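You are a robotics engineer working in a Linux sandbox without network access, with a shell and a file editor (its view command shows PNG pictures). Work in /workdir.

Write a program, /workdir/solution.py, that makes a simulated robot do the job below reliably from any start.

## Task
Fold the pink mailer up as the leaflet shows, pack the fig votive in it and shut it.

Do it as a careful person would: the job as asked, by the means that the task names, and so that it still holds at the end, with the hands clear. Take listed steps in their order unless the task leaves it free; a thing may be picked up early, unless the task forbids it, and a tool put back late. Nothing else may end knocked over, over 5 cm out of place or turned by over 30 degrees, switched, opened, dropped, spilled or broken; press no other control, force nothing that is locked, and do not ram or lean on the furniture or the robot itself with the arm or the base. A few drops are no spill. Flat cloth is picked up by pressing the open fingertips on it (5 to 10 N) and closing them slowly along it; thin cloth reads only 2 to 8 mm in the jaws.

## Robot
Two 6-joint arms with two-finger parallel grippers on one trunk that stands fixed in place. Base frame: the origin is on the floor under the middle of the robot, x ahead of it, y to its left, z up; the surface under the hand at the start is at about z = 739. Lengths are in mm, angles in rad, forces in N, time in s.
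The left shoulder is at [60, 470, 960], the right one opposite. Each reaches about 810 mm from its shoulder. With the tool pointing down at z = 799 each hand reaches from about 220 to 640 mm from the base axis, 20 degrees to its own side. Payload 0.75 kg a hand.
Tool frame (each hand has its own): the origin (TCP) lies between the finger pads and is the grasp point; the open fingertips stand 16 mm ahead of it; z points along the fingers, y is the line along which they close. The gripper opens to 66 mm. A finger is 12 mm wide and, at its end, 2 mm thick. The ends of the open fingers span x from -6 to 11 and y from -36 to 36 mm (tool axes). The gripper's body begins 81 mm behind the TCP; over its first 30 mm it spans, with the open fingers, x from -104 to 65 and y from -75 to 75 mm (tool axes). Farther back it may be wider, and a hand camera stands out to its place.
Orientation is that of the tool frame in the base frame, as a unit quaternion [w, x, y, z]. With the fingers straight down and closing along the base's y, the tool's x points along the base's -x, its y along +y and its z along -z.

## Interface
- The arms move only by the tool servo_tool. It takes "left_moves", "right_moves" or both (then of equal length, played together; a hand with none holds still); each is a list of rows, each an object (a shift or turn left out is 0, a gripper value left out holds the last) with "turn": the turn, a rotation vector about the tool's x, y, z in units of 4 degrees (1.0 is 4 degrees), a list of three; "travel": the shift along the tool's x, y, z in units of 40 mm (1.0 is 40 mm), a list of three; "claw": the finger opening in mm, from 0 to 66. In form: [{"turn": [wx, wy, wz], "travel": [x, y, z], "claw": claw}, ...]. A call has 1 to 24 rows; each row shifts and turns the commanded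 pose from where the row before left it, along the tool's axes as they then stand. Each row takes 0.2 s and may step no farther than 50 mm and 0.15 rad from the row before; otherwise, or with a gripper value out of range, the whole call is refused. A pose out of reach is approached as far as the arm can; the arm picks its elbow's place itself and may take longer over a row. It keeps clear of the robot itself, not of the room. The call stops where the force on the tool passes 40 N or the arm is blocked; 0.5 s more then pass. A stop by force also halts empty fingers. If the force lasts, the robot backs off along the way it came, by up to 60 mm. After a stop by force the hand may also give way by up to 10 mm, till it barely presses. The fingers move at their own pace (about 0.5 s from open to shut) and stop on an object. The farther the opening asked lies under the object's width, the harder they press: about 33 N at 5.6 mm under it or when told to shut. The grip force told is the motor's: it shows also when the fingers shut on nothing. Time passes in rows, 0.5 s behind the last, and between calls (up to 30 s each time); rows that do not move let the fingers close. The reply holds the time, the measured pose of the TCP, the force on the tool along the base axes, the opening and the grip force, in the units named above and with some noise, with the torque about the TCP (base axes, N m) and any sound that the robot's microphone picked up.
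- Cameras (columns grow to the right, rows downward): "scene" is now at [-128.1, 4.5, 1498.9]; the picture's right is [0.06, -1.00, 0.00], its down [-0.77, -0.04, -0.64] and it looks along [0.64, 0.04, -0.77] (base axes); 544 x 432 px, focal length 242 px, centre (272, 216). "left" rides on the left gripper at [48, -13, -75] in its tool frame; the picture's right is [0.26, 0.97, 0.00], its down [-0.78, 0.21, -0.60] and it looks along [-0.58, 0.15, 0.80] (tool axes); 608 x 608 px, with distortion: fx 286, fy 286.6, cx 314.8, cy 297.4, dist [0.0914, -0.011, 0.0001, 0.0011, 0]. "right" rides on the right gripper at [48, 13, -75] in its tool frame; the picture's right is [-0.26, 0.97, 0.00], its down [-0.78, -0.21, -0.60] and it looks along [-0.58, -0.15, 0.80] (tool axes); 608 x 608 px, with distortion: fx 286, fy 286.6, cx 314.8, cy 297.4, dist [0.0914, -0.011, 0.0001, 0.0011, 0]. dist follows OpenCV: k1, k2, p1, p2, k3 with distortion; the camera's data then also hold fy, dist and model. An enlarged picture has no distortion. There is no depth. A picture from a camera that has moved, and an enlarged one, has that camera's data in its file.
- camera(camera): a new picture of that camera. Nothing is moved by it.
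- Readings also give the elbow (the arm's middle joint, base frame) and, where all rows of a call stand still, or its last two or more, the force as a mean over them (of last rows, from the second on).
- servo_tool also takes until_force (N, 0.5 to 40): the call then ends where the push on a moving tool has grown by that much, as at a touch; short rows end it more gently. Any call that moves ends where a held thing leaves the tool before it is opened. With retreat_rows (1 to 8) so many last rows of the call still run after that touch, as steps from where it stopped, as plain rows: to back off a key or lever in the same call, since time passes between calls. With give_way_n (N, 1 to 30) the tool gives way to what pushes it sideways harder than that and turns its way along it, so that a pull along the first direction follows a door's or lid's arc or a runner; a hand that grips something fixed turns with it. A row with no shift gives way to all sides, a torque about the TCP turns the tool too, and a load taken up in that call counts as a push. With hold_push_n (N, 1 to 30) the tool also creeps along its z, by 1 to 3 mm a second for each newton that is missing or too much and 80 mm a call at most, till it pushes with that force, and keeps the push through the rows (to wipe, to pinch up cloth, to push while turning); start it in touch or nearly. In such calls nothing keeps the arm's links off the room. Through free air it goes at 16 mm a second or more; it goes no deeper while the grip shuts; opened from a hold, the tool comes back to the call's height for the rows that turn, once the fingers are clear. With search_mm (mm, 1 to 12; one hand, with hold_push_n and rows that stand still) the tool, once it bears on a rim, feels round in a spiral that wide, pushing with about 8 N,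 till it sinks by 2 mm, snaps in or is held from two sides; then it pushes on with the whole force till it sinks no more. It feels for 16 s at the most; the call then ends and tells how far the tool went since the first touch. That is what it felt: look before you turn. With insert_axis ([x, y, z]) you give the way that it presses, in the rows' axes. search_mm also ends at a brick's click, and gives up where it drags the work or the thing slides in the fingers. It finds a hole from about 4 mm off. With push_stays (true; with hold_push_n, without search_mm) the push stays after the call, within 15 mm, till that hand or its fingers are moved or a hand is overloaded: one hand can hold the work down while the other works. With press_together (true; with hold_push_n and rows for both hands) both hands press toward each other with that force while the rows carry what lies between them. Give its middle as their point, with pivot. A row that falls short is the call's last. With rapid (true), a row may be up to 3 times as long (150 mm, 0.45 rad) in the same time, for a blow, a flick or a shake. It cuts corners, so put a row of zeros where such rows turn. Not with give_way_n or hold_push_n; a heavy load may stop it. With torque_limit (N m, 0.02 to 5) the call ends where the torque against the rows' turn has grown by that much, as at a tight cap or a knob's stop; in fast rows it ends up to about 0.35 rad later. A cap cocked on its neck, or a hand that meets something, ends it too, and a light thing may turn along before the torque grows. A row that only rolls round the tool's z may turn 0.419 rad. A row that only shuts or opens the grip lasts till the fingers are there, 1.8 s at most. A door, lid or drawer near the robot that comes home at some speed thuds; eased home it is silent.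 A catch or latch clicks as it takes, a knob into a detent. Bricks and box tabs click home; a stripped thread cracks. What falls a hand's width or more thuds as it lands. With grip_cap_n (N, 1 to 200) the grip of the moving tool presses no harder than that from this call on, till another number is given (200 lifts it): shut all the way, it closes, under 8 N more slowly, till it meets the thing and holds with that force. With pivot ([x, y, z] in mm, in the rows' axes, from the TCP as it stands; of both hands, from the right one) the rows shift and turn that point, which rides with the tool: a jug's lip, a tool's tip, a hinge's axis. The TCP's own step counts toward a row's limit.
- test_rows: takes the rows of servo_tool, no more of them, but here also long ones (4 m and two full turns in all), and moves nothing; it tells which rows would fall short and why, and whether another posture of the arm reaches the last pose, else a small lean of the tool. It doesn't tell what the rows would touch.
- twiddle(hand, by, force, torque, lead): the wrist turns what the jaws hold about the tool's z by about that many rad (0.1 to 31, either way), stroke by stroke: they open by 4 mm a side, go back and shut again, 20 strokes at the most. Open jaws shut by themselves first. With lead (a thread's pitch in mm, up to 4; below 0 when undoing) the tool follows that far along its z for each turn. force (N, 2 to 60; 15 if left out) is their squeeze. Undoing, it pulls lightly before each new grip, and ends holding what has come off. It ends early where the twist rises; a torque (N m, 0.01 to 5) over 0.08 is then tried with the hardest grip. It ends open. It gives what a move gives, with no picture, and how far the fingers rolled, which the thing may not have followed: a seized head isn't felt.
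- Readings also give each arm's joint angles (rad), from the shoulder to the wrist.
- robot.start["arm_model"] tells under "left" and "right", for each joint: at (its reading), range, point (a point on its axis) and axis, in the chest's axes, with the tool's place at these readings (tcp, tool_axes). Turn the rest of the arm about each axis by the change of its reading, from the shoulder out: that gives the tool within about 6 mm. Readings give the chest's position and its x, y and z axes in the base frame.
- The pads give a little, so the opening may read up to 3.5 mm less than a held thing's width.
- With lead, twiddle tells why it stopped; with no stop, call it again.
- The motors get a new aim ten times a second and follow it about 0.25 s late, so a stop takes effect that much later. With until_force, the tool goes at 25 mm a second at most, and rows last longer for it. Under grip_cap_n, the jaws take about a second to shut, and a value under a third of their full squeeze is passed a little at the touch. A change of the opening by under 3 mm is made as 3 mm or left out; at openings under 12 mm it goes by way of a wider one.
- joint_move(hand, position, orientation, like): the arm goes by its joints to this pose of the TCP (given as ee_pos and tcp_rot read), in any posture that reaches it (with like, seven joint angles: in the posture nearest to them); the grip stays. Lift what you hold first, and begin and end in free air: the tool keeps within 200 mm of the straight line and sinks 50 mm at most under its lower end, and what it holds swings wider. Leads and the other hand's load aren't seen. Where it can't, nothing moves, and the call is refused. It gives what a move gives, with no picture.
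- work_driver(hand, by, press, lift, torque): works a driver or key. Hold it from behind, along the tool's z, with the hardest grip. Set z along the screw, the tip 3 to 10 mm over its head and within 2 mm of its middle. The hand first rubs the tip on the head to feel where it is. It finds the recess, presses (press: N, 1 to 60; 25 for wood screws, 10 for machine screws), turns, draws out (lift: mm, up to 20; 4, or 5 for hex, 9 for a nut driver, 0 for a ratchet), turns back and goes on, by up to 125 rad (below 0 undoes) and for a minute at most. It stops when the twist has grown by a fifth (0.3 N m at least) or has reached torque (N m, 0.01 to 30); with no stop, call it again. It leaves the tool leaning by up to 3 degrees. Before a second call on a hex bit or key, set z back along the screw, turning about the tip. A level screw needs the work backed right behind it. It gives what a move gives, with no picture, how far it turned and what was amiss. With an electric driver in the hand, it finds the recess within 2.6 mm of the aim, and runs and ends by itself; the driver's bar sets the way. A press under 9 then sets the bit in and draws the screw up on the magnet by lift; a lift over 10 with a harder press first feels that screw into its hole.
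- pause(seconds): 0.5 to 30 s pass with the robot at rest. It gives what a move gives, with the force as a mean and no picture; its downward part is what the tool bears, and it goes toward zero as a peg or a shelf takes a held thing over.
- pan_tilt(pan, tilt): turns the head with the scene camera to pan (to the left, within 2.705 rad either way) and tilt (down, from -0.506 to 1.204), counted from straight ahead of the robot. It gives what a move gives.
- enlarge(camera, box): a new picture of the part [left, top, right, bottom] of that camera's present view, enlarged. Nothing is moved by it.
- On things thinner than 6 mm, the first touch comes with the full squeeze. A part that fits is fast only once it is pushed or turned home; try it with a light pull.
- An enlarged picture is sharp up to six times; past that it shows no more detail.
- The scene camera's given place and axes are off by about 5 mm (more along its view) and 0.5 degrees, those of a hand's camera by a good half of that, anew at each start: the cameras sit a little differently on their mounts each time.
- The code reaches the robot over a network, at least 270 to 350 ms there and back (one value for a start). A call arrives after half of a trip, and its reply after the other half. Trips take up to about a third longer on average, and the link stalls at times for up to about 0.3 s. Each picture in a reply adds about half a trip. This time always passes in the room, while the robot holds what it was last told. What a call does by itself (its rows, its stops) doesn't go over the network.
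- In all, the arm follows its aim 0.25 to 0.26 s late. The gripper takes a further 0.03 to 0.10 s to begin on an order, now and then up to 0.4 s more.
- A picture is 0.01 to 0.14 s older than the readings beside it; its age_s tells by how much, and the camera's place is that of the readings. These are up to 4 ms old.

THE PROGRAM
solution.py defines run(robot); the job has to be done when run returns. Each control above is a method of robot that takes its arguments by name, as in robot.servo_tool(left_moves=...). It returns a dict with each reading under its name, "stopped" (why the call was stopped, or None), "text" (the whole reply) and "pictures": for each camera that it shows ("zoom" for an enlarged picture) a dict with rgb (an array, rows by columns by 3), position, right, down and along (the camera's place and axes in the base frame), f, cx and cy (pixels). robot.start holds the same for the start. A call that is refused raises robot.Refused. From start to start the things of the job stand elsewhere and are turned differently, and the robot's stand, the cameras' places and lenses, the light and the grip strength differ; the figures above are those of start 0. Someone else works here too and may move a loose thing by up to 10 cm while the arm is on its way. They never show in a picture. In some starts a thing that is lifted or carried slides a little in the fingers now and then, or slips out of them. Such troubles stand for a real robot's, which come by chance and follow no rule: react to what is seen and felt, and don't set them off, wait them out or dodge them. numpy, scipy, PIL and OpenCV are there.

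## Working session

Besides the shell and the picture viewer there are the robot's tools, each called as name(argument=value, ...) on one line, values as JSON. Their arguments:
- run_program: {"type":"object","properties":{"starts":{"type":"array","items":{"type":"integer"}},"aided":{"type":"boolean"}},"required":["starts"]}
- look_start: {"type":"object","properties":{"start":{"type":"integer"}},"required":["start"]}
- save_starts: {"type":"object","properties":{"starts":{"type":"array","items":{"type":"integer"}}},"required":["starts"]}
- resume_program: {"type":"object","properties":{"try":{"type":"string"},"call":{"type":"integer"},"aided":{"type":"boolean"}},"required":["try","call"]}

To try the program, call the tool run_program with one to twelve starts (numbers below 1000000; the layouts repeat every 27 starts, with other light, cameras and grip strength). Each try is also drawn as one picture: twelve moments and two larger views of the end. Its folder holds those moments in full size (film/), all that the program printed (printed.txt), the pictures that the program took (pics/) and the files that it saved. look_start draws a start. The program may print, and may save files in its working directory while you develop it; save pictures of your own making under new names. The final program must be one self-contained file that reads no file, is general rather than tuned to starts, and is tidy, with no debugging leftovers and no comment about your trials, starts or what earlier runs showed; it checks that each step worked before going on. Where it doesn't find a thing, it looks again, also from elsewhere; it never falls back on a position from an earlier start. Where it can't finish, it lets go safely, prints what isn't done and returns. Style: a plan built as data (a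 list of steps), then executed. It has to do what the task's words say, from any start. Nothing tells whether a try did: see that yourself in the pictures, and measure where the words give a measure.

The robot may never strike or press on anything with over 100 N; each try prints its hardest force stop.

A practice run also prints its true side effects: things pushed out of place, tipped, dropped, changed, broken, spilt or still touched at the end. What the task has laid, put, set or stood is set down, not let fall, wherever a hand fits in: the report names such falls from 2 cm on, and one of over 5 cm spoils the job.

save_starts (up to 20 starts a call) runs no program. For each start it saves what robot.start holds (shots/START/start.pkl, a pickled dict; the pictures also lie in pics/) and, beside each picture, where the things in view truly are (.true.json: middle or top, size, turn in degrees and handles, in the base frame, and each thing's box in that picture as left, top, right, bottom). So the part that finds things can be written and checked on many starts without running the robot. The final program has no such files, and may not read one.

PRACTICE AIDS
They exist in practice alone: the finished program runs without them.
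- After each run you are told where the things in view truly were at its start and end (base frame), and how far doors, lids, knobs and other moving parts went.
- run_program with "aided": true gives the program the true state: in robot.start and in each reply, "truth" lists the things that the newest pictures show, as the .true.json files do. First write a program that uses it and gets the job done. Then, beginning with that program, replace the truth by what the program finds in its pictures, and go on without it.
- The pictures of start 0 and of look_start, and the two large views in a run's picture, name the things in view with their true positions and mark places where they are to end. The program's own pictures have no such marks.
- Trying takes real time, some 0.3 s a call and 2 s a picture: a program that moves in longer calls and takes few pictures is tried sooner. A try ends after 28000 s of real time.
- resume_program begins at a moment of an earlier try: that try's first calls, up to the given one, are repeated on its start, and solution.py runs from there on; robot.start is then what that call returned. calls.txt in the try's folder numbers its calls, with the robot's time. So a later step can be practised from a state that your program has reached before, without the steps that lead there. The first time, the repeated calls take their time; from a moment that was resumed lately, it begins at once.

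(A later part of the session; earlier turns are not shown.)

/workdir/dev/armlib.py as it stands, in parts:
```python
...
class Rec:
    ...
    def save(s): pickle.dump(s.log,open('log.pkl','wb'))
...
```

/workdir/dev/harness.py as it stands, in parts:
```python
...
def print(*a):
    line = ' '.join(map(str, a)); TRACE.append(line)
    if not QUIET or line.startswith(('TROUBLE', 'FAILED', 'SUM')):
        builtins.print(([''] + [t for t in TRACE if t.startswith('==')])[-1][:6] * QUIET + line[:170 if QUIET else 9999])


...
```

View /workdir/runs/078_start135/film.png

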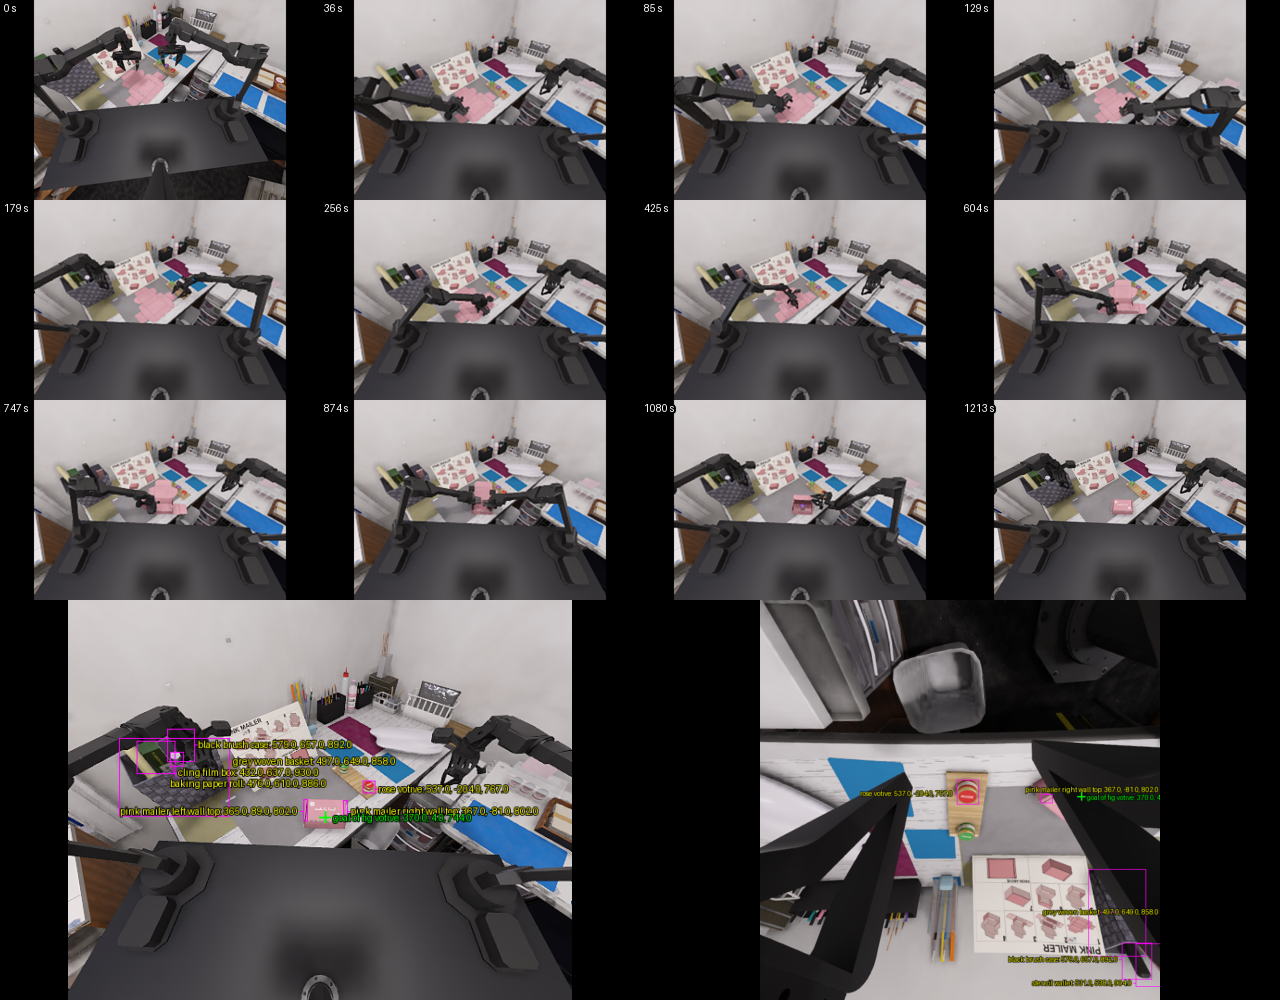

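```bash
cd /workdir; ls runs/078_start135 runs/078_start135/film; cp solution.py dev/solution_v1.py; md5sum solution.py; for n in 135 136 137 138 142 143; do echo == $n; cat runs/078_start$n/printed.txt; grep -ci "left the tool" runs/078_start$n/calls.txt; done; head -5 runs/078_start135/calls.txt | cut -c1-200
```

```text
runs/078_start135:
calls.txt
film
film.png
pics
printed.txt
solution.py

runs/078_start135/film:
00_0s.png
01_36s.png
02_85s.png
03_129s.png
04_179s.png
05_256s.png
06_425s.png
07_604s.png
08_747s.png
09_874s.png
10_1080s.png
11_1213s.png
9b47393d698be80a2564365b07afb455  solution.py
== 135
The mailer is folded, packed and shut.
0
== 136
The mailer is folded, packed and shut.
0
== 137
The mailer is folded, packed and shut.
0
== 138
The mailer is folded, packed and shut.
0
== 142
The mailer is folded, packed and shut.
0
== 143
The mailer is folded, packed and shut.
0
1 2.2 s joint_move
2 4.6 s joint_move
3 6.2 s pan_tilt
4 6.6 s camera
5 7.2 s enlarge
```

```bash
cd /workdir; cat > dev/ends.py <<'E'
# montage: for each run the last pictures that the program took
import sys,glob,os
from PIL import Image,ImageDraw
runs=sys.argv[2:];W=400;H=318
im=Image.new('RGB',(W*4,H*((len(runs)+1)//2)))
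for i,r in enumerate(runs):
    z=sorted(glob.glob(r+'/pics/*zoom*.png'),key=lambda p:int(os.path.basename(p).split('_')[0]));h=sorted(glob.glob(r+'/pics/*right.png'),key=lambda p:int(os.path.basename(p).split('_')[0]))
    for k,p in enumerate((z[-1],h[-1])):
        a=Image.open(p).convert('RGB')
        if k: a=a.crop((104,120,504,438))
        a=a.resize((W,H));ImageDraw.Draw(a).text((4,4),r.split('start')[-1]+' '+os.path.basename(p),fill=(255,255,0));im.paste(a,((i%2*2+k)*W,i//2*H))
im.save(sys.argv[1])
E
ls runs/078_start135/pics | tail -6; python dev/ends.py pics/ends078.png runs/078_start*
```

```text
517_zoom.json
517_zoom.png
533_zoom.json
533_zoom.png
538_right.json
538_right.png
```

View /workdir/pics/ends078.png

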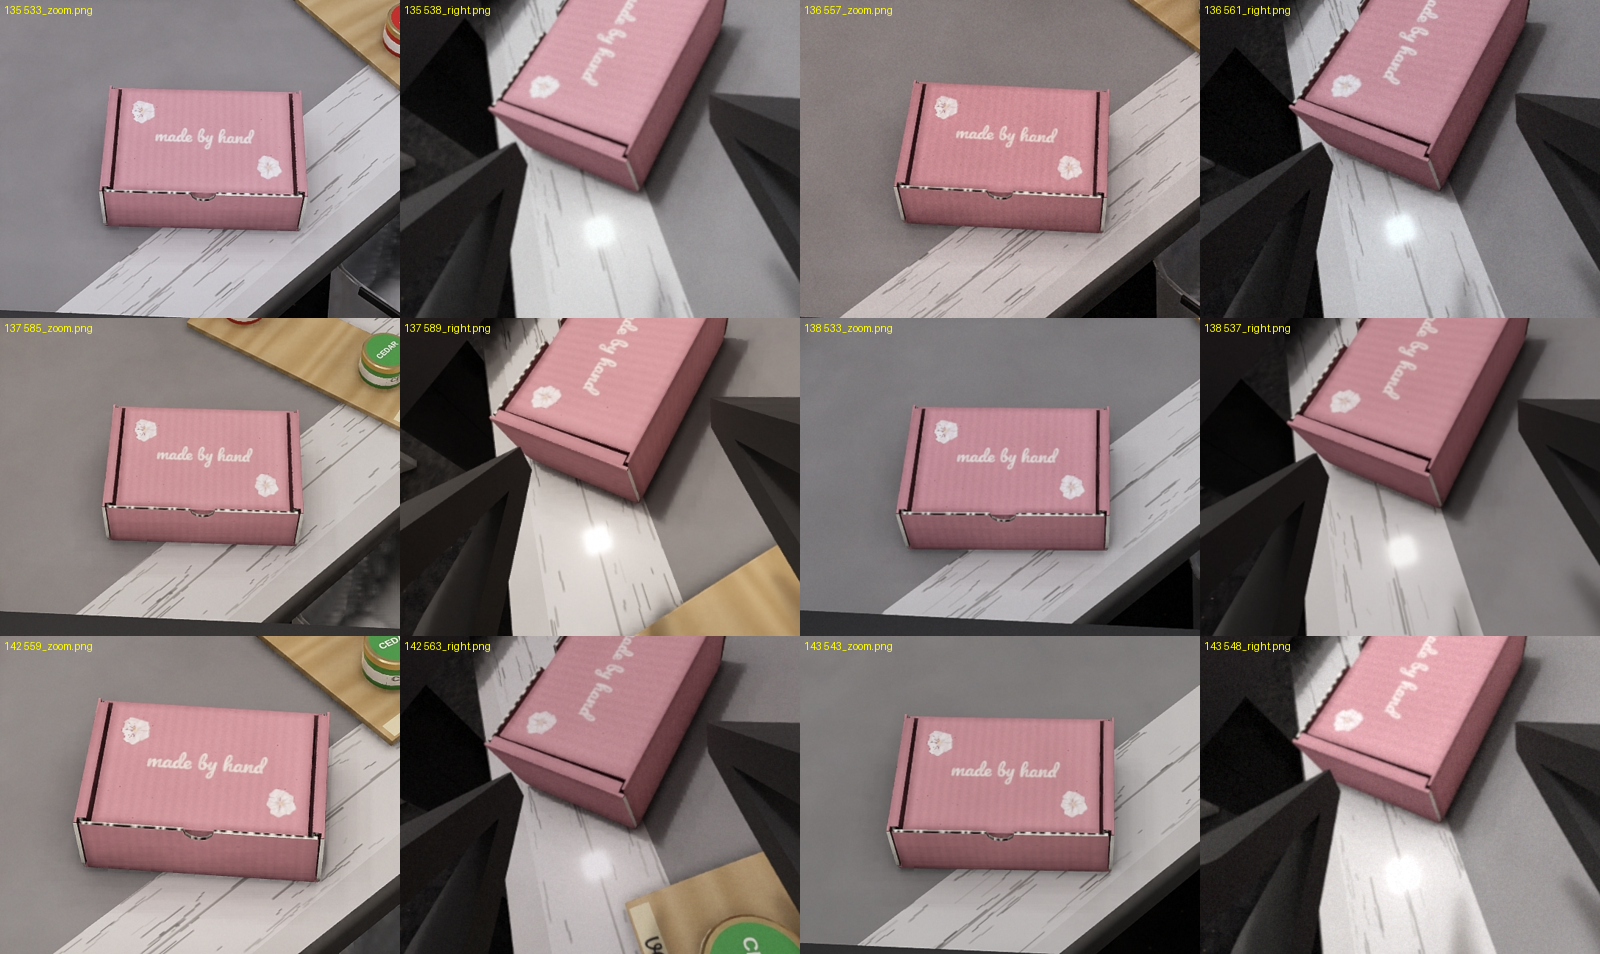

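```bash
cd /workdir; cat src/d_setup.py src/e_steps.py | grep -v "^\s*say("
```

```text
# ---------------------------------------------------------------- finding the blank and gauging the arms by it

BLANK_MIDDLE = np.array([0, 57, 0])
# From where a hand's camera is shown the blank: the hand's bearing, tilt and roll.
VANTAGES = [(0, 18, 45), (-70, 34, -45), (0, 18, -90), (0, 40, -45), (-80, 36, 45), (0, 40, 90), (0, 40, -135),
            (0, 40, 135), (-45, 18, -90), (-90, 18, 90), (-135, 18, 0)]
# How far off the joints' zeros, the arm's stand and the camera's mount may be.
ARM_DOUBT = np.array([1, 1, 1, 2, 3, 3, 12, 12, 12, 1, 1, 1, 3, 3, 3, 0.3, 0.3, 0.3])


def pink_patch(view):
    """The middle of the largest light pink patch on the table, if it is large enough to be the blank."""
    red, green, _ = view.rgb.transpose(2, 0, 1)
    count, _, stats, middles = cv2.connectedComponentsWithStats(np.uint8((view.pink > 0.5) & (green > 0.45 * red)))
    largest = 1 + stats[1:, cv2.CC_STAT_AREA].argmax() if count > 1 else 0
    return view.on_level(middles[largest], TABLE) if largest and stats[largest, cv2.CC_STAT_AREA] > 1000 else None


def find_blank(job):
    """Finds the flat blank with the head's camera, and takes it as the measure of where that camera stands."""
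    for name in SIGN:
        job.park(name)
    for pan, tilt in [(0.05, 0.9), (0.5, 0.8), (-0.5, 0.8), (0.05, 0.9)]:
        job.turn_head(pan, tilt)
        middle = pink_patch(job.overview)
        if middle is None:
            continue
        view = job.close_up([middle], 300)
        box = max((search_place(view, pose(middle) @ turn(Z, yaw) @ pose(-BLANK_MIDDLE), job.angles, 70, 15)
                   for yaw in range(0, 360, 30)), key=lambda box: evidence(match(view, box, job.angles, 9)[2]))
        box = fit_mailer(view, box, job.angles, [20, 20, 8, 0.7, 0.7, 5], {}, (16, 8, 5, 3))[0]
        view = job.close_up(moved(box, job.outlines()), 15)
        box = fit_mailer(view, box, job.angles, [20, 20, 8, 0.7, 0.7, 5], {})[0]
        if share_seen(view, box, job.angles)[1] > 0.7:
            job.first_place = job.box = level(box, box[2, 3])
            job.correction = job.box @ inv(box) @ job.correction
            job.overview.camera = job.box @ inv(box) @ job.overview.camera
            return
    raise Failed('the flat mailer is not in sight')


def gauge_arm(job, name, enough=14):
    """Finds how the arm truly stands and bends, from what its camera sees of the blank in many postures."""
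    arm, sights = job.rig.arms[name], []
    target = moved(job.box, 10 * V) - 30 * SIGN[name] * V
    hand = Hand(job, name, pose([max(target[0], 400), *target[1:]], spun(-Z * np.pi / 2)))
    x = np.zeros(len(ARM_DOUBT))

    def believe(x):
        arm.offsets, arm.mount = np.radians(x[:6]), arm.told_mount @ shifted(x[12:])
        arm.stand = job.box @ shifted(x[6:12]) @ inv(job.box)

    def misses(x):
        believe(x)
        return np.concatenate([((view.pixels(points, arm.camera(q)) - pixels) * sides).sum(1)
                               for view, q, points, pixels, sides in sights])

    believe(x)
    arm.slacken()
    for bearing, tilt, roll in VANTAGES:
        far, near = (Aim(turn(Z, bearing) @ turn(V, tilt) @ turn(Z, roll - bearing) @ hand_at(distance * Z, -Z, -U) @ turn(V, 10), 66)
                     for distance in (185, 80))
        if len(sights) >= enough or hand.margin([far.pose, near.pose]) < 0.05 or not hand.swing(far, near):
            continue
        for aim in (near, far):
            view = job.hand_view(name)
            box = search_place(view, job.box, job.angles, 45, 8) if len(sights) < 4 else job.box
            box = fit_mailer(view, box, job.angles, [20, 20, 20, 4, 4, 4], {}, (24, 16, 10, 6, 4, 3))[0]
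            count, share = share_seen(view, box, job.angles)
            if count > 60 and share > 0.7:
                edges, pixels = found_edges(view, box, job.angles, 2)
                sights.append((view, arm.q, edge_places(edges, job.box, job.angles), pixels, edges.sides))
                for scale in (10, 3, 0.6):
                    x = adjust(misses, x, ARM_DOUBT, scale)
                believe(x)
                arm.aim = arm.aim._replace(pose=arm.tip(arm.wanted))
            hand.glide(aim)
    job.park(name)
    job.confirm_place()
    miss = np.median(abs(misses(x))) if len(sights) >= 8 else np.inf
    if miss > 0.9:
        raise Failed(f'the {name} camera did not see the blank well enough')


def settle_frame(job):
    """Shifts all that was measured so that it lies where the arms reckon it to be."""
    middle = job.box[:3, 3]
    shift = pose(middle - np.mean([moved(arm.stand, middle) for arm in job.rig.arms.values()], axis=0))
    job.box, job.first_place, job.correction = shift @ job.box, shift @ job.first_place, shift @ job.correction
    job.overview.camera = shift @ job.overview.camera
    for arm in job.rig.arms.values():
        arm.stand = shift @ arm.stand
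        arm.aim = arm.aim._replace(pose=shift @ arm.aim.pose)
# ---------------------------------------------------------------- front and back wall

FRONT_CREASE, BACK_CREASE, LID_CREASE = (PANELS[name].point for name in ('front wall', 'back wall', 'lid'))


def on_front_wall(u, height, angle=90, lean=0, camera=U):
    """The pose that pinches the front wall from above, leaning by `lean` to the right."""
    point = FRONT_CREASE + [u, 0, height]
    return turn(-U, angle - 90, FRONT_CREASE) @ turn(V, lean, point) @ hand_at(point, -Z, camera)


def astride(u, tilt, gap, height=3.5):
    """The pose with the inner fingertip on the floor at the front crease, and the hand rolled inward about it."""
    pivot = np.array([u, 3 - WALL_V, height])
    return turn(-U, tilt, pivot) @ hand_at(pivot, -Z, U, [0, -gap / 2, 0])


def pinning(u, tilt, gap, claw, press):
    return Aim(astride(u, tilt, gap), claw, -press * Z, -gap / 2 * V)


def hook_front_wall(job, u):
    """One fingertip pins the floor while the other hooks the wall's edge and the hand rolls inward.

    A wall that lies flat offers little edge to hook, so it is lifted only a short way."""
    hand, rest = job.hand('left'), job.angles['front wall']
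    gap = np.interp(rest, [5, 25], [57, 52])
    most, press, squeeze = (24, 20, 10) if rest < 6 else (48, 16, 7)
    hand.move(Aim(astride(u, -2, 66, 4.5)), pinning(u, -2, 66, 66, press), step=3)
    hand.jaws(0, rows=6, grip_cap_n=squeeze)
    hand.move(*[pinning(u, tilt, gap + 3, 0, press) for tilt in (-1.6, -1.2, -0.5)], rest=0)
    for tilt in range(12, most + 1, 12):
        hand.move(*[pinning(u, part, gap, 0, press) for part in span(tilt - 12, tilt, 6)], bend=1.5, rest=0)
        if hand.arm.gap < (35 if rest < 28 else 20):
            break
        gap = min(gap, hand.arm.gap + 3)
    else:
        job.rig.wait(6)
        hand.move(pinning(u, 0.75 * tilt, gap, 0, 12), rest=0)
    hand.move(pinning(u, 0.75 * tilt, 66, 66, 7), step=3)
    hand.move(*[pinning(u, part, 66, 66, 4) for part in span(0.6 * tilt, 0, 6)], bend=4, rest=0)
    hand.glide(Aim(astride(u, -2, 66, 10)), step=3)


def lift_front_wall(job):
    """Hooks the wall up until it rests well above the table, then wedges it upright between the fingers."""
    hand = job.hand('left')
    u = hand.easiest([40, 25, -25, -40], lambda u: [pose(-30 * V) @ on_front_wall(u, 0), on_front_wall(u, 0, 140)])
    hand.reach(astride(u, -2, 66, 10), 66, then=[astride(u, 50, 57)], within=1)
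    for strokes_left in reversed(range(7)):
        if job.angles['front wall'] > 36:
            break
        if not strokes_left:
            raise Failed('the front wall does not stay up')
        hook_front_wall(job, u)
        job.box, job.angles = job.confirm_place('front wall', within=15)
        hand = job.hand('left')
        hand.glide(Aim(astride(u, -2, 66, 10)), within=1)
    hand.move(Aim(astride(u, -2, 66, 4.5)), pinning(u, -2, 66, 66, 13), step=3)
    for gap in (44, 36, 28, 20, 12, 4):
        hand.move(pinning(u, 2, gap, gap - 3 if gap > 5 else 0, 13), step=2, grip_cap_n=20 if gap > 30 else 200)
    hand.move(*[pinning(u, tilt, 4, 0, 5) for tilt in [*span(5, 42, 8), *span(34, 0, 8)]], bend=4)
    hand.move(pinning(u, 0, 40, 40, 5), step=4)
    hand.leave()
    job.park('left')


def set_front_wall(job, bend=143, seconds=50):
    """Holds the wall over-bent until it stays upright."""
    hand, start = job.hand('left'), job.angles['front wall']
    u = hand.easiest([40, 25, -25, -40], lambda u: [on_front_wall(u, 20, angle) for angle in (start, 90, bend)])

    def bent(angle):
        return Aim(on_front_wall(u, 20, angle), 0, -6 * Z, NONE, -U * crease_moment(angle) * min(1, (angle - start) / 40))

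    hand.reach(on_front_wall(u, 20, start), 30, then=[bent(bend).pose])
    hand.pinch()
    hand.move(*[bent(angle) for angle in span(start, bend, 8)], bend=4)
    job.rig.wait(seconds)
    hand.move(*[Aim(on_front_wall(u, 20, angle)) for angle in span(bend - 10, 90, 10)], bend=5)
    hand.jaws(30)
    hand.leave()
    job.park('left')


def heeled(part):
    """The blank with its right side lifted, by this part of the full way."""
    return pose(4 * part * Z) @ turn(-V, 27 * part, -137 * U)


def hold_to_heel(job, name):
    """Takes the front wall, lifts the blank's right side by it while the lid lies flat, and turns the lid to the right hand."""
    job.let_go()
    holder, heel = job.hand(name, 'right'), job.angles['back wall'] < 15
    goal = job.place_ahead(355, -106, U, 30, lowest=53)

    def way(grip):
        up = [heeled(part) @ grip for part in span(0, 1, 0.25)] if heel else [grip, pose(4 * Z) @ grip]
        return up + [between(np.eye(4), inv(job.box) @ goal, part) @ up[-1] for part in span(0.1, 1, 0.15)]

    grips = [on_front_wall(u, 18, 87, lean, -U) for u, lean in [(-22, 5), (-22, 10), (-32, 9)]]
    job.grip = holder.easiest(grips, lambda grip: way(grip) + [inv(job.box) @ goal @ grip])
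    holder.reach(job.grip, 30, then=way(job.grip))
    holder.pinch()
    holder.glide(*map(Aim, way(job.grip)), step=8, bend=3, within=2)
    holder.confirm_pinch()
    job.box = goal


def set_down(holder):
    holder = holder.job.hand(holder.name, 'right')
    holder.move(Aim(holder.job.grip, 0), step=8, bend=3)
    holder.release()


def raise_back_wall(job, bend=146, lid_back=55, seconds=50):
    """The right hand takes the lid and carries it forward, which bends the back wall up and the lid back."""
    holder, hand, start = job.hand('left', 'right'), job.hand('right'), job.angles['back wall']

    def carrying(in_jaws, wall, lid, heel=0):
        floor = heeled(heel) @ turn(U, -2 * heel, FRONT_CREASE)
        T = floor @ job.place('lid', back_wall=wall, lid=lid) @ in_jaws
        hinge = moved(floor @ job.place('back wall', back_wall=wall), LID_CREASE)
        along, across = np.array([[0, cos(wall), sin(wall)], [0, -sin(wall), cos(wall)]]) @ floor[:3, :3].T
        sideways = (crease_moment(wall) - crease_moment(lid)) / 0.059 * min(1, (wall - way[0][0]) / 15)
        force = sideways * across - np.interp(wall, [0, 20, 90, 120], [0, 3, 3, 4]) * along
        return Aim(T, 0, force, moved(inv(T), hinge), crease_moment(lid) * U)

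    way = [(0, 0, 1), (15, 10, 0.95), (30, 10, 0.6), (45, 8, 0.25), (60, 5, 0), (75, 0, 0), (90, 0, 0)]
    way += [(wall, -lid_back * (wall - 90) / (bend - 90), 0) for wall in span(100, bend, 12)]
    if start >= 15:
        way = [(start, job.angles['lid'], 0)] + [(wall, min(lid, job.angles['lid']), 0) for wall, lid, _ in way if wall > start + 8]
    grips = [hand_at([47, 190, CARD / 2], [-1, swerve, -0.09], -V) for swerve in (0, 0.1, 0.2)]
    in_jaws = hand.easiest(grips, lambda grip: [carrying(grip, *angles).pose for angles in way])
    aims = [carrying(in_jaws, *angles) for angles in way]
    hand.reach(aims[0].pose, 60, back=115, then=[aim.pose for aim in aims], within=3)
    hand.pinch()
    for aim, (wall, lid, heel) in zip(aims[1:], way[1:]):
        hold = heeled(heel) @ turn(U, np.interp(wall, [90, 125], [0, 16]), FRONT_CREASE) @ job.grip
        together((hand, [aim]), (holder, [Aim(hold, 0, -0.7 * aim.force[1] * V - 3 * Z * (heel == 0))]), step=8, bend=4)
        hand.confirm_pinch(layers=2)
        holder.confirm_pinch(layers=2)
    job.rig.wait(seconds)
    rest = [Aim(job.place('lid', back_wall=wall, lid=lid) @ in_jaws) for wall, lid in [(115, -0.8 * lid_back), (90, -0.55 * lid_back)]]
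    together((hand, rest), (holder, [Aim(turn(U, out, FRONT_CREASE) @ job.grip) for out in (14, -5)]), step=8, bend=4)
    hand.jaws(50)
    hand.leave(110)
    job.park('right')
```

```bash
cd /workdir; cat src/f_sides.py src/h_lid.py | grep -v "^\s*say("; ls pics | grep -i leaf
```

```text
# ---------------------------------------------------------------- ears and side walls

# A fingertip's way from behind an ear until the ear is over-bent: its place, the hand's lean, nod, roll and opening.
EAR_WAYS = {
    'front': [(116, -84, 27, 25, 0, 0, 0), (125, -68, 28, 25, 0, 0, 0), (122, -46, 29, 25, 0, 0, 0),
              (109, -30, 29, 22, -3, 0, 0), (90, -22, 30, 18, -7, 0, 0), (73, -24, 30, 15, -10, 0, 0),
              (63, -30, 29, 15, -10, 0, 0), (55, -38, 29, 15, -10, 0, 0)],
    'back': [(120, 86, 30, 42, 0, 30, 50), (125, 65, 31, 39, 0, 30, 50), (120, 45, 31, 32, 0, 30, 50),
             (108, 31, 31, 21, 6, 30, 40), (94, 25, 32, 12, 12, 30, 24), (73, 26, 32, 5, 17, 30, 14),
             (61, 35, 31, 5, 20, 30, 14), (53, 46, 30, 5, 20, 30, 14)],
}


def fingertip(u, v, z, lean, nod, roll, gap):
    """One fingertip at a point; the hand leans to the right, nods toward the front, and is rolled."""
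    point = np.array([u, v, z], float)
    return Aim(turn(U, nod, point) @ turn(V, lean, point) @ turn(Z, roll, point) @ hand_at(point, -Z, -U, [0, gap / 2, 0]), gap)


def beside(point, tilt, finger=0, nod=0):
    """The pose that closes across the side wall, tilted outward, with the point `finger` mm out from between the tips."""
    along = [-sin(tilt) * cos(nod), sin(nod), -cos(tilt) * cos(nod)]
    return hand_at(np.array(point, float), along, -V, [0, -finger, 0])


SIDE_CREASE = PANELS['right outer wall'].point
SIDE_GRIP = beside([EAR_U, 31, 29], 3, nod=22)


def choose_work_place(job):
    """Squarely before the robot, as near as the hands can work, and drawn forward from what stands behind the blank."""
    for x in range(350, 390, 5):
        job.work_place = job.place_ahead(x, -90, V, -55)
        if all(Hand(job, name, job.work_place).margin([on_front_wall(45, 30, 84, 25, -U)]) > 0.22 for name in SIGN):
            break


def shifting(holder, grip, goal):
    """The poses by which a hand that holds the mailer at `grip` sets it at a new place; none if it stands there."""
    box = holder.job.box
    shift = inv(holder.frame) @ goal @ inv(box) @ holder.frame
    way = [pose(4 * Z) @ between(np.eye(4), shift, part) @ grip for part in (0, 0.33, 0.67, 1)] + [shift @ grip]
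    return way if any(np.greater(apart(box, goal), (10, 0.06))) else []


def set_mailer(job, name, grip, goal, layers):
    """The hand that holds the mailer at `grip` sets it at a place and bears down on it."""
    holder = job.hand(name)
    way = shifting(holder, grip, goal)
    if way:
        holder.glide(*map(Aim, way), step=8, bend=3)
        holder.confirm_pinch(layers)
        job.box = goal
    job.hand(name).glide(Aim(grip, 0, -6 * Z), within=4)
    holder.confirm_pinch(layers)
    job.look()


def hold_and_place(job, name, first, grip, layers=1):
    """Pinches the mailer at `first`, and holds it at `grip` at the work place."""
    holder = job.hand(name)
    holder.reach(first, 26, back=70, then=shifting(holder, grip, job.work_place))
    holder.pinch(layers)
    set_mailer(job, name, grip, job.work_place, layers)


def hold_front(job, name):
    """A hand pinches the front wall on its own side."""
    job.let_go()
    lean = 16 if job.angles[f'{name} outer wall'] > 20 else 25
    hold_and_place(job, name, *[on_front_wall(45, 30, angle, lean, -U) for angle in (job.angles['front wall'], 88)])


def hold_side(job, name):
    """A hand pinches the locked side wall on its own side."""
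    job.let_go()
    hold_and_place(job, name, SIDE_GRIP, SIDE_GRIP, layers=3)


def hold_ear(job, name):
    """A hand pinches the back ear on its own side and presses it to the floor, which draws the back wall upright."""
    job.take_hold(Hold(hold_front, OTHER[name], Hand.release))
    holder, start = job.hand(name), job.angles['back wall']

    def grip(wall):
        return turn(U, wall - 90, BACK_CREASE) @ SIDE_GRIP

    holder.reach(grip(start), 34, back=60, then=[grip(93)])
    holder.pinch(grip_cap_n=20)
    holder.move(*[Aim(grip(wall), 0, -3 * Z) for wall in span(start, 91, 5)], bend=3, rest=0)
    holder.move(Aim(grip(92), 0, -6 * Z), rest=3, grip_cap_n=200)
    eased = turn(U, -4, BACK_CREASE) @ holder.tip()
    holder.glide(Aim(eased, 0, -4 * Z, moved(inv(eased), BACK_CREASE + EAR_U * U)), bend=2, within=3)
    job.angles['back wall'] = 88
    job.let_go()


def fold_ear(job, side, wall, seconds=3):
    """A fingertip pushes the ear round until it lies nearly flat on its wall; it springs back to a right angle."""
    hand = job.hand(side)
    aims = [fingertip(*place) for place in EAR_WAYS[wall]]
    hand.reach(aims[0].pose, aims[0].claw, back=70, then=[aim.pose for aim in aims], within=3)
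    hand.move(*aims[1:], step=8, bend=4)
    job.rig.wait(seconds)
    hand.move(*aims[-2:2:-1], step=6, bend=4)
    hand.leave(70)
    job.park(side)


def raise_outer_wall(job, side, v=-25):
    """The holder heels the blank so that a finger gets under the side flap, which the finger then lifts."""
    holder, hand = job.hand(OTHER[side]), job.hand(side)
    grip = holder.aimed()

    def lifting(angle):
        point = SIDE_CREASE + [104 * cos(angle) + 2 * sin(angle), v, 104 * sin(angle) + 4 * cos(angle)]
        return beside(point, np.interp(angle, [0, 90], [60, 25]), 33)

    arc = [lifting(angle) for angle in span(0, 96, 8)]
    holder.move(Aim(turn(V, 6, SIDE_CREASE) @ grip), step=4, bend=2)
    hand.reach(pose(36 * U + 2 * Z) @ arc[0], 66, back=50, then=arc)
    hand.glide(Aim(arc[0]), step=8)
    together((hand, [Aim(arc[2])]), (holder, [Aim(grip, 0, -6 * Z)]), step=4, bend=2)
    hand.move(*map(Aim, arc[3:]), step=10, bend=4)
    hand.move(*map(Aim, arc[-2:3:-1]), step=10, bend=4)
    hand.glide(Aim(pose(45 * U) @ arc[4]))
    job.park(side)


# The inner fingertip's way that folds the inner wall over and down: its u and z, the hand's tilt, nod and opening.
INNER_WALL_WAY = [(178, 42, 45, 0, 30), (160, 68, 42, 0, 36), (135, 88, 38, 0, 44), (108, 99, 34, 0, 52),
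                  (86, 102, 30, 0, 60), (66, 96, 30, 0, 60), (51, 82, 30, 2, 60), (45, 63, 28, 5, 58),
                  (46, 45, 20, 8, 50), (51, 30, 12, 11, 42), (56, 17, 5, 13, 35), (61, 12, 0, 14, 29)]


def lock_inner_wall(job, side, v=-8):
    """One finger folds the inner wall over the ears while the other backs the outer wall; a squeeze clicks it home."""
    hand, clicks = job.hand(side), job.rig.clicks

    def squeezing(z, tilt=0, press=0):
        return Aim(beside([89.5, v, z], tilt, 4.5, 14), 0, -press * Z)

    aims = [Aim(beside([u, v, z], tilt, -gap / 2, nod), gap) for u, z, tilt, nod, gap in INNER_WALL_WAY]
    hand.reach(pose(20 * U) @ aims[0].pose, aims[0].claw, back=40, then=[aim.pose for aim in aims], within=3)
    hand.move(*aims, step=8, bend=4)
    job.angles.update({f'{side} outer wall': 50, f'{side} wall top': 55, f'{side} inner wall': 55})
    for _ in range(4):
        hand.move(squeezing(12), step=3, rest=4, grip_cap_n=200)
        if hand.arm.gap > 11:
            hand.move(squeezing(12, 10), squeezing(12), bend=2)
        hand.jaws(0, grip_cap_n=7)
        hand.move(squeezing(7, press=8), step=1.5, rest=2)
        if job.rig.clicks > clicks:
            break
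        hand.move(Aim(beside([90.5, v, 14], 0, 10, 14), 20), step=3)
    else:
        raise Failed(f'the {side} inner wall did not click')
    hand.move(Aim(squeezing(10).pose, 26), step=3, rest=2)
    hand.leave(80)
    job.park(side)
    locked = {f'{side} outer wall': 90, f'{side} wall top': 82, f'{side} inner wall': 97,
              f'{side} front ear': 90, f'{side} back ear': 90}
    job.angles.update(locked)
    job.fixed.update(locked)
# ---------------------------------------------------------------- the lid

TUCK_CREASE = PANELS['tuck flap'].point
TUCK_BEND, TUCK_REST, TUCKED = 130, 62, 118            # the flap's angle when creased, at rest, and as it goes in
ON_TUCK = hand_at([50, TUCK_V + 30, CARD / 2], [-cos(20), -sin(20), 0], V)
# A fingertip's way from behind a wing until it is over-bent: its u and z on the flat lid, the hand's lean and nod.
WING_WAY = [(114, -18, 45, 0), (114, 2, 45, 2), (107, 22, 48, 10), (93, 36, 52, 17), (77, 40, 56, 22),
            (60, 35, 60, 26), (48, 24, 62, 28), (43, 14, 62, 28)]


def hold_tuck(job, name):
    """A hand pinches the tuck flap from its own side."""
    job.let_go()
    hand, grip = job.hand(name), job.place('tuck flap') @ ON_TUCK
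    later = [(-18, TUCK_REST), (-18, TUCK_BEND)] if name == 'left' else [(45, TUCK_REST)]
    hand.reach(grip @ pose(3 * V), 26, back=60, within=2,
               then=[job.place('tuck flap', lid=lid, tuck_flap=tuck) @ ON_TUCK for lid, tuck in later])
    hand.move(Aim(grip, 0), rest=3, grip_cap_n=200)
    hand.confirm_pinch()


def leave_tuck(hand):
    """Opens, and goes off over the flap's free edge and to the side."""
    clear = hand.tip() @ pose(5 * V)
    hand.move(Aim(clear, 30), rest=3)
    hand.glide(Aim(clear @ pose([25, 0, -12])), Aim(clear @ pose([35, 0, -70])), step=10)


def bend_tuck(job, lid, tuck):
    """The holder brings the lid and the tuck flap to these angles, and bears down a little while the lid is upright."""
    hand = job.hand(job.hold.hand)
    grip = inv(job.place('tuck flap')) @ hand.tip()

    def bearing(lid, tuck):
        T = job.place('tuck flap', lid=lid, tuck_flap=tuck) @ grip
        crease = moved(inv(T) @ job.place('lid', lid=lid), TUCK_CREASE + 50 * U)
        return Aim(T, 0, -np.interp(lid, [0, 30], [3, 0]) * Z, crease)

    first = np.array([job.angles['lid'], job.angles['tuck flap']])
    steps = [first + ([lid, tuck] - first) * part for part in span(0, 1, 8 / max(*abs([lid, tuck] - first), 1))[1:]]
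    hand.move(*[bearing(*angles) for angles in steps], step=8, bend=4)
    job.angles.update({'lid': lid, 'tuck flap': tuck})
    hand.confirm_pinch()


def crease_tuck(job, seconds=8):
    """The holder rolls the tuck flap well past a right angle."""
    bend_tuck(job, -18, TUCK_BEND)
    job.rig.wait(seconds)
    bend_tuck(job, -18, TUCK_REST - 3)


def fold_wing(job, side, seconds=4):
    """A fingertip pushes the wing round until it lies nearly flat on the lid, which the other hand holds."""
    hand, lid = job.hand(side), job.place('lid')

    def pushing(u, z, lean, nod):
        along = [-sin(lean) * cos(nod), -cos(lean) * cos(nod), -sin(nod)]
        return Aim(lid @ hand_at([u, LID_V + 62, z], along, -V), 0)

    aims = [pushing(*place) for place in WING_WAY]
    hand.reach(aims[0].pose, 0, back=60, then=[aim.pose for aim in aims], within=3)
    hand.move(*aims[1:], step=8, bend=4)
    job.rig.wait(seconds)
    hand.move(*aims[-2:2:-1], step=6, bend=4)
    hand.leave(60)
    job.park(side)


def draw_lid(job):
    """Bends the lid forward until its wings are in the box; it springs back to about upright."""
    bend_tuck(job, 15, TUCK_REST)
    job.look()
    bend_tuck(job, 46, TUCK_REST)
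    job.rig.wait(3)
    job.look()
    bend_tuck(job, 16, TUCK_REST)
    job.let_go()


def on_corner(job, lid, tuck, gap=None, roll=0, u=28, leg=28, steep=26):
    """One fingertip on the lid and the other on the tuck flap, astride their crease; `roll` lifts the second one off."""
    on_lid = TUCK_CREASE + [u, -leg, -CARD / 2]
    across = moved(turn(U, tuck, TUCK_CREASE), TUCK_CREASE + [u, leg, -CARD / 2]) - on_lid
    out, gap = np.cross(unit(across), U), gap or norm(across)
    T = pose(unit(across) * gap / 2) @ hand_at(on_lid, -cos(steep) * U - sin(steep) * out, out, [-4.8, 0, 0])
    return Aim(job.place('lid', lid=lid) @ turn(U, -roll, on_lid) @ T, gap)


def pressing(job, lid):
    """Only the fingertip on the lid is left on the card."""
    return on_corner(job, lid, TUCKED, 56, lid - 21)._replace(force=-3 * Z * (lid > 85))


def tuck_in(job, hand):
    """Squeezes the tuck flap inward and carries the lid down until the flap is behind the front wall."""
    lid, first = job.angles['lid'], job.angles['tuck flap']
    wide = on_corner(job, lid - 4, first - 8, 62)
    hand.reach(wide.pose, wide.claw, back=100, then=[on_corner(job, angle, TUCKED).pose for angle in (lid, 45, 68)], within=2)
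    hand.move(*[on_corner(job, lid + 3, angle) for angle in span(first - 8, TUCKED, 8)], step=4, bend=3)
    hand.move(*[on_corner(job, angle, TUCKED) for angle in span(lid, 69, 6)[1:]], step=6, bend=3)
    hand.move(on_corner(job, 69, TUCKED, 44, 22), pressing(job, 69), step=4, bend=4)


def shut_lid(job, seconds=70):
    """The left hand tucks the lid in, and holds it down until its crease has lost most of its spring."""
    hand = job.hand('left')
    if job.angles['lid'] < 69:
        tuck_in(job, hand)
    else:
        hand.reach(pose(15 * Z) @ pressing(job, 69).pose, 56, back=60, then=[pressing(job, 93).pose])
    for lid in (76, 83, 90, 93):
        hand.move(pressing(job, lid), step=3, bend=3)
    job.rig.wait(seconds)
    for up, pace in ((18, 1), (80, 10)):
        hand.glide(Aim(pose(up * Z) @ hand.aimed()), step=pace)
    job.park('left')
    job.angles['tuck flap'] = 89
```

```bash
cd /workdir/runs; for d in 06[5-9]_* 07[0-7]_*; do f=$d/trace.txt; [ -f $f ] && echo "$d $(grep -c . $f) $(grep -h TROUBLE $f | cut -c1-110 | tr '\n' '|')"; done | cut -c1-330; for n in 135 136 137 138 142 143; do python - <<E
import collections
L=[l.split() for l in open('078_start$n/calls.txt')]
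print($n,dict(collections.Counter(l[3] for l in L)))
E
done
```

```text
071_start11 122 TROUBLE the mailer is not to be seen as it ought to stand ['take_hold:742', 'hold_ear:1176', 'let_go:750']|  TROUBLE the mailer is not to be seen as it ought to stand box -3,0,10 1/6 f=85 |r 84,34,46 e-1,0,9 r0,0,0 F4|TROUBLE a hand fell short of its aim ['pack_votive:1407', 'put_votive:1385', 'carry_votive:1355'
071_start12 129 TROUBLE the front wall does not stay up []|  TROUBLE the front wall does not stay up box 0,0,0 0/0 |l -25,-86,9 e0,0,0 r0,0,0 F3,-1,0 g66 |
071_start13 43 TROUBLE the left hand does not hold the card ['take_hold:742', 'hold_to_heel:1047']|  TROUBLE the left hand does not hold the card box -55,-24,0 59/0 |l -44,-57,74 e-1,1,0 r0,0,0 F0,1,1 g0 |
071_start14 120 
071_start15 122 
071_start17 136 
072_start11 12 
073_start13 92 
074_start109 132 TROUBLE the fig votive has been moved ['pack_votive:1447']|  TROUBLE the fig votive has been moved box 1,-6,7 -1/2 fig 168,242,27/0 |l -84,28,32 e1,2,3 r0,0,0 F-1,-1,1 g|
074_start110 127 
074_start111 131 
074_start112 122 
074_start114 128 
074_start115 119 
074_start116 163 TROUBLE the right hand does not hold the card ['raise_back_wall:1092']|  TROUBLE the right hand does not hold the card box -4,0,0 -3/0 f=71 b=124 lid=-19 Lo=0 |l -28,-62,20 e-6,1,2 |TROUBLE the right hand does not hold the card ['raise_back_wall:1092']|  TROUBLE the right hand does not hold the card box -2,2,0 -
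074_start117 123 
075_start116 21 
076_start116 35 TROUBLE the mailer is not to be seen as it ought to stand ['is_done:1615']|  TROUBLE the mailer is not to be seen as it ought to stand box 7,-3,1 -1/1 fig 184,296,27/0 f=88 Lfe=89 Lo=40|TROUBLE the mailer is not to be seen as it ought to stand ['is_done:1615']|  TROUBLE the mailer is not to be seen as it ought to
077_start117 62 TROUBLE the left hand does not hold the card ['take_hold:751', 'hold_to_heel:1055']|  TROUBLE the left hand does not hold the card box -12,-5,0 -11/0 fig 284,26,27/0 f=85 |l -48,-21,74 e-1,0,0 r|TROUBLE the fig votive is not in the hand ['pack_votive:1447', 'put_votive:1433']|  TROUBLE the fig votive is not in th
135 {'joint_move': 66, 'pan_tilt': 1, 'camera': 32, 'enlarge': 57, 'pause': 48, 'servo_tool': 277}
136 {'joint_move': 70, 'pan_tilt': 1, 'camera': 32, 'enlarge': 61, 'pause': 49, 'servo_tool': 293}
137 {'joint_move': 70, 'pan_tilt': 1, 'camera': 33, 'enlarge': 60, 'pause': 49, 'servo_tool': 318}
138 {'joint_move': 66, 'pan_tilt': 1, 'camera': 32, 'enlarge': 57, 'pause': 48, 'servo_tool': 277}
142 {'joint_move': 66, 'pan_tilt': 1, 'camera': 33, 'enlarge': 60, 'pause': 49, 'servo_tool': 298}
143 {'joint_move': 66, 'pan_tilt': 1, 'camera': 32, 'enlarge': 57, 'pause': 49, 'servo_tool': 285}
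```

```bash
cd /workdir; cat dev/x_slip.py; cat dev/harness.py | head -90; cat dev/build.py
```

```text
_send = Rig.send
DONE = set()
def send(self, orders, **o):
    step = self.robot.r.step
    for key, word, hand, least, rows in SLIPS:
        rs = orders.get(hand, [])
        if key not in DONE and word in step and len(rs) >= least and all(c == 0 for _, c in rs) and self.arms[hand].gap > 1:
            DONE.add(key); print('   [inject slip %s]' % key)
            wide = min(self.arms[hand].gap + 12, 66)
            orders = {**orders, hand: [(T, wide if i in rows else c) for i, (T, c) in enumerate(rs)]}
    return _send(self, orders, **o)
Rig.send = send
SLIPS = [('heel', 'back wall', 'left', 22, range(19, 23)), ('votive', 'votive', 'right', 9, range(4, 9))]


# ================================================================ development harness
import time, pickle, io, base64, zlib, traceback, sys, builtins
TRACE = []


def print(*a):
    line = ' '.join(map(str, a)); TRACE.append(line)
    if not QUIET or line.startswith(('TROUBLE', 'FAILED', 'SUM')):
        builtins.print(([''] + [t for t in TRACE if t.startswith('==')])[-1][:6] * QUIET + line[:170 if QUIET else 9999])


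class Rec:
    def __init__(s, robot):
        s.r = robot; s.log = []; s.last = dict(robot.start); s.Refused = robot.Refused; s.start = robot.start; s.n = 0; s.told = {}
        s.log.append(('start', {}, s.slim(robot.start)))
    def slim(s, r):
        d = dict(r)
        d['pictures'] = {k: {**{a: b for a, b in p.items() if a != 'rgb'}, 'png': cv2.imencode('.png', p['rgb'][:, :, ::-1])[1]} for k, p in r.get('pictures', {}).items()}
        return d
    def __getattr__(s, n):
        def f(**k):
            try: r = getattr(s.r, n)(**k)
            except s.Refused as e: print('   [refused %s: %s]' % (n, e)); raise
            s.n += 1; s.log.append((n, k, s.slim(r))); s.last.update(r)
            if r['stopped']: print('   [%d stop: %s]' % (s.n, r['stopped'][11:75]))
            if r.get('heard') and not DRY: print('   [%d heard %s]' % (s.n, r['heard']))
            for m in re.findall(r'(\w+) hand out of reach[^(]*\(([^\n]*)', r['text']): print('   [%d %s short: %s]' % (s.n, m[0], m[1][-60:]))
            return r
        return f


def freeze(job):
    class P(pickle.Pickler):
        def persistent_id(s, o):
            if isinstance(o, Rec): return 'robot'
            if isinstance(o, np.ndarray) and o.size > 100000: return ('blank', o.shape)
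            if isinstance(o, type) and globals().get(o.__name__) is o and o.__module__ == Job.__module__: return o.__name__
            if type(o) is type(freeze) and o.__module__ == Job.__module__: return o.__qualname__
    b = io.BytesIO(); P(b, 4).dump(job); return b.getvalue()


def thaw(data, rec):
    class Q(pickle.Unpickler):
        def persistent_load(s, n): return rec if n == 'robot' else np.zeros(n[1], np.float32) if isinstance(n, tuple) else eval(n, globals())
    return Q(io.BytesIO(data)).load()


SHORT = {'left': 'L', 'right': 'R', 'front': 'f', 'back': 'b', 'outer': 'o', 'inner': 'i', 'wall': '', 'ear': 'e', 'top': 't', 'lid': 'lid', 'wing': 'w', 'tuck': 'tuck', 'flap': ''}


def true_state(truth):
    T = {t['name']: t for t in truth or []}
    if 'pink mailer' not in T: return None, {}
    ang = {n[12:]: t['now'] for n, t in T.items() if n.startswith('pink mailer ') and 'now' in t}
    m = T['pink mailer']; B = pose([m['centre'][0], m['centre'][1], 741.], spun(Z * np.radians(m['yaw'])))
    return B, ang


def true_box(job):
    B, ang = true_state(job.rig.robot.last.get('truth'))
    return (None if B is None else getattr(job, 'to_mine', np.eye(4)) @ B), ang


def short(n): return ''.join(SHORT[w] for w in n.split())


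def say(job, msg, snap=0, seen=None, votive=None, trouble=0):
    r = job.rig.robot
    if DRY:
        if trouble: print(r.r.step, msg)
        return
    if trouble:
        print(msg, [f'{f.name}:{f.lineno}' for f in traceback.extract_tb(sys.exc_info()[2])][1:-1]); snap = job.box is not None
    if snap and SNAP: job.close_up([moved(job.box, [0, 20, 50])], 170)
    if job.box is None: return
    B, ang = true_box(job); s = ''
    f = lambda x: ','.join('%d' % round(c) for c in x)
    if seen is not None:
        if B is None:
            print(msg, 'at', f(seen[0][:2, 3]), round(np.degrees(spin_of(seen[0][:3, :3])[2])), ' '.join('%s=%.0f' % (short(n), a) for n, a in seen[1].items() if abs(a - job.angles[n]) > 3)); return
        d = inv(B) @ seen[0]; e = [*d[:2, 3], np.degrees(spin_of(d[:3, :3])[2])]
        bad = ' '.join('%s%+.0f' % (short(n), seen[1][n] - a) for n, a in ang.items() if n in PANELS and abs(seen[1][n] - a) > 4)
        if VERBOSE or max(map(abs, e)) > 2 or bad or float(msg.split()[-1]) < .8: print(' ', msg, 'err', f(e), bad)
        return
    if votive is not None:
        t = [t for t in r.last.get('truth') or [] if t['name'] == 'fig votive']
        print(msg, f(votive), 'err ' + str((votive + 17.5 * Z - moved(job.to_mine, t[0]['centre'])).round(1)) if t else ''); return
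    if not VERBOSE and not QUIET and msg != 'end' and not trouble and not any(w in r.r.step for w in WATCH): return
# build.py first last [try]  -> solution.py with the harness; with a try: resumes from its saved state
import sys,glob,pickle,zlib,base64,py_compile,os
def source(extra=''):
    return '\n\n'.join(open(f).read() for f in sorted(glob.glob('/workdir/src/*.py')))+extra
def build(first=0,last=99,tr=None,truth=True,extra=''):
    state=None;E=os.environ.get
    if tr:
        d=glob.glob('/workdir/runs/%s'%(tr if '_' in tr else tr+'_*'))[0];st=pickle.load(open(d+'/states.pkl','rb'))
        k=int(E('AT',first));state=base64.b64encode(zlib.compress(pickle.dumps(st[k]))).decode();print('resume',os.path.basename(d),'call',st[k][0])
    return source()+'\nQUIET=%s'%E('QUIET','0')+'\nFIRST,LAST,VERBOSE,SNAP,TRIES,WATCH=%d,%d,%s,%s,%s,%r\nSTATE=%r\n'%(first,last,E('V','0'),E('SNAP','1'),E('TRIES','3'),[w for w in E('W','').split(',') if w],state)+open('/workdir/dev/harness.py').read()+extra
if __name__=='__main__':
    a=sys.argv[1:];x=os.environ.get('X')
    open('/workdir/solution.py','w').write(build(int(a[0]),int(a[1]),a[2] if a[2:] else None,True,'\n'+open('/workdir/dev/'+x).read() if x else ''))
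    py_compile.compile('/workdir/solution.py',doraise=True)
```

```bash
cd /workdir/runs; python - <<'E'
import difflib
def L(n): return [l.split() for l in open(f'078_start{n}/calls.txt')]
a=L(135)
for n in (136,137,142,143):
    b=L(n);print('==',n)
    for t,i,j,k,l in difflib.SequenceMatcher(None,[x[3] for x in a],[x[3] for x in b],autojunk=False).get_opcodes():
        if t!='equal' and any(x[3]!='servo_tool' for x in a[i:j]+b[k:l]): print(' ',t,b[min(k,len(b)-1)][:2],''.join(x[3][0] for x in a[i:j]),'->',''.join(x[3][0] for x in b[k:l]))
E
cat 077_start117/trace.txt | cut -c1-200 | tail -32
```

```text
== 136
  replace ['123', '227.5'] ss -> p
  delete ['151', '300.0'] sssp -> 
  insert ['233', '559.8']  -> jssspssjessjejsesssses
  insert ['419', '949.9']  -> e
  delete ['421', '955.8'] sse -> 
== 137
  insert ['126', '237.1']  -> ps
  replace ['139', '265.4'] p -> sss
  insert ['174', '358.6']  -> esssssssssssss
  insert ['210', '477.5']  -> ssssssjsssssjsssjesjse
  insert ['415', '973.9']  -> pc
== 142
  insert ['127', '227.9']  -> e
  delete ['129', '232.0'] se -> 
  insert ['154', '302.3']  -> ssssessssssss
  insert ['393', '898.6']  -> pc
  delete ['397', '906.9'] j -> 
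  insert ['413', '935.6']  -> essje
== 143
  insert ['126', '233.7']  -> ps
  insert ['403', '932.7']  -> e
  delete ['405', '939.5'] se -> 
  seen 460 0.97 err 2,3,-1 
   [364 heard click, click]
  seen 393 0.96 err 2,3,-1 
  end box -2,-3,4 1/2 b=89 Lt=81 Li=98 Rbe=92 
== 15 lock the right inner wall (368, 860s)
   [388 stop: row 14 (right hand): the held thing left the tool; the commanded]
   [392 heard click, click]
  end box 0,-2,1 -1/1 Lo=90 Rbe=90 Rt=80 Ri=99 
== 16 pack the fig votive (396, 912s)
found 582,-88,749 err [ 2.7  3.3 -3.5]
  holds box 1,3,11 0/2 |l -84,34,35 e1,3,6 r1,0,0 F2,1,3 g8 
  seen 368 0.84 err -2,7,1 b-4
label [580.1 -89.7 784.2] 22.2 579,-91,751 err [ 0.2 -0.1 -1.2]
label [579.3 -91.1 786.4] 21.9 579,-91,752 err [ 0.2 -0.1 -1. ]
  there -114 24 box 0,-7,9 -1/2 |l -86,25,32 e-2,2,3 r0,0,0 F-2,-1,1 g8 |r 133,196,18 e1,-3,-6 r-1,0,0 F-7,15,-3 g66 
   [inject slip votive]
TROUBLE the fig votive is not in the hand ['pack_votive:1447', 'put_votive:1433']
  TROUBLE the fig votive is not in the hand box 0,-8,8 -1/2 fig 189,184,34/88 f=89 |l -86,25,31 e-2,2,2 r0,0,0 F-2,-1,1 g8 |r 259,164,107 e0,0,0 r0,0,0 F-4,8,-1 g25 
  holds box 1,-2,2 0/1 Lt=84 |l -84,30,28 e1,-1,-1 r0,0,0 F-3,-1,8 g8 
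  seen 359 0.94 err -1,2,1 
TROUBLE the fig votive is not in sight ['pack_votive:1444']
  TROUBLE the fig votive is not in sight box 1,-2,2 -1/2 |l -83,32,28 e1,-1,-1 r0,0,0 F-3,-1,8 g8 
  holds box 0,-2,2 0/1 Li=95 |l -85,30,28 e0,-1,-1 r0,0,0 F3,3,12 g8 
  seen 359 0.94 err -1,2,2 
TROUBLE the fig votive is not in sight ['pack_votive:1444']
  TROUBLE the fig votive is not in sight box 1,-2,2 -2/2 |l -84,31,28 e0,-1,-1 r0,0,-1 F4,2,10 g8 
  holds box 1,0,2 0/2 Lt=86 |l -85,33,29 e0,2,0 r0,0,0 F0,-1,9 g8 
  seen 359 0.94 err -1,3,1 
TROUBLE the fig votive is not in sight ['pack_votive:1444']
  TROUBLE the fig votive is not in sight box 1,-2,3 -1/2 |l -84,32,29 e0,2,0 r0,0,0 F0,0,10 g8 
FAILED the fig votive is not in sight
SUM f=89 b=89 lid=-28 tuck=-0 Llidw=1 Lo=90 Lt=86 Li=94 Rlidw=0 Ro=90 Rt=80 Ri=99
```

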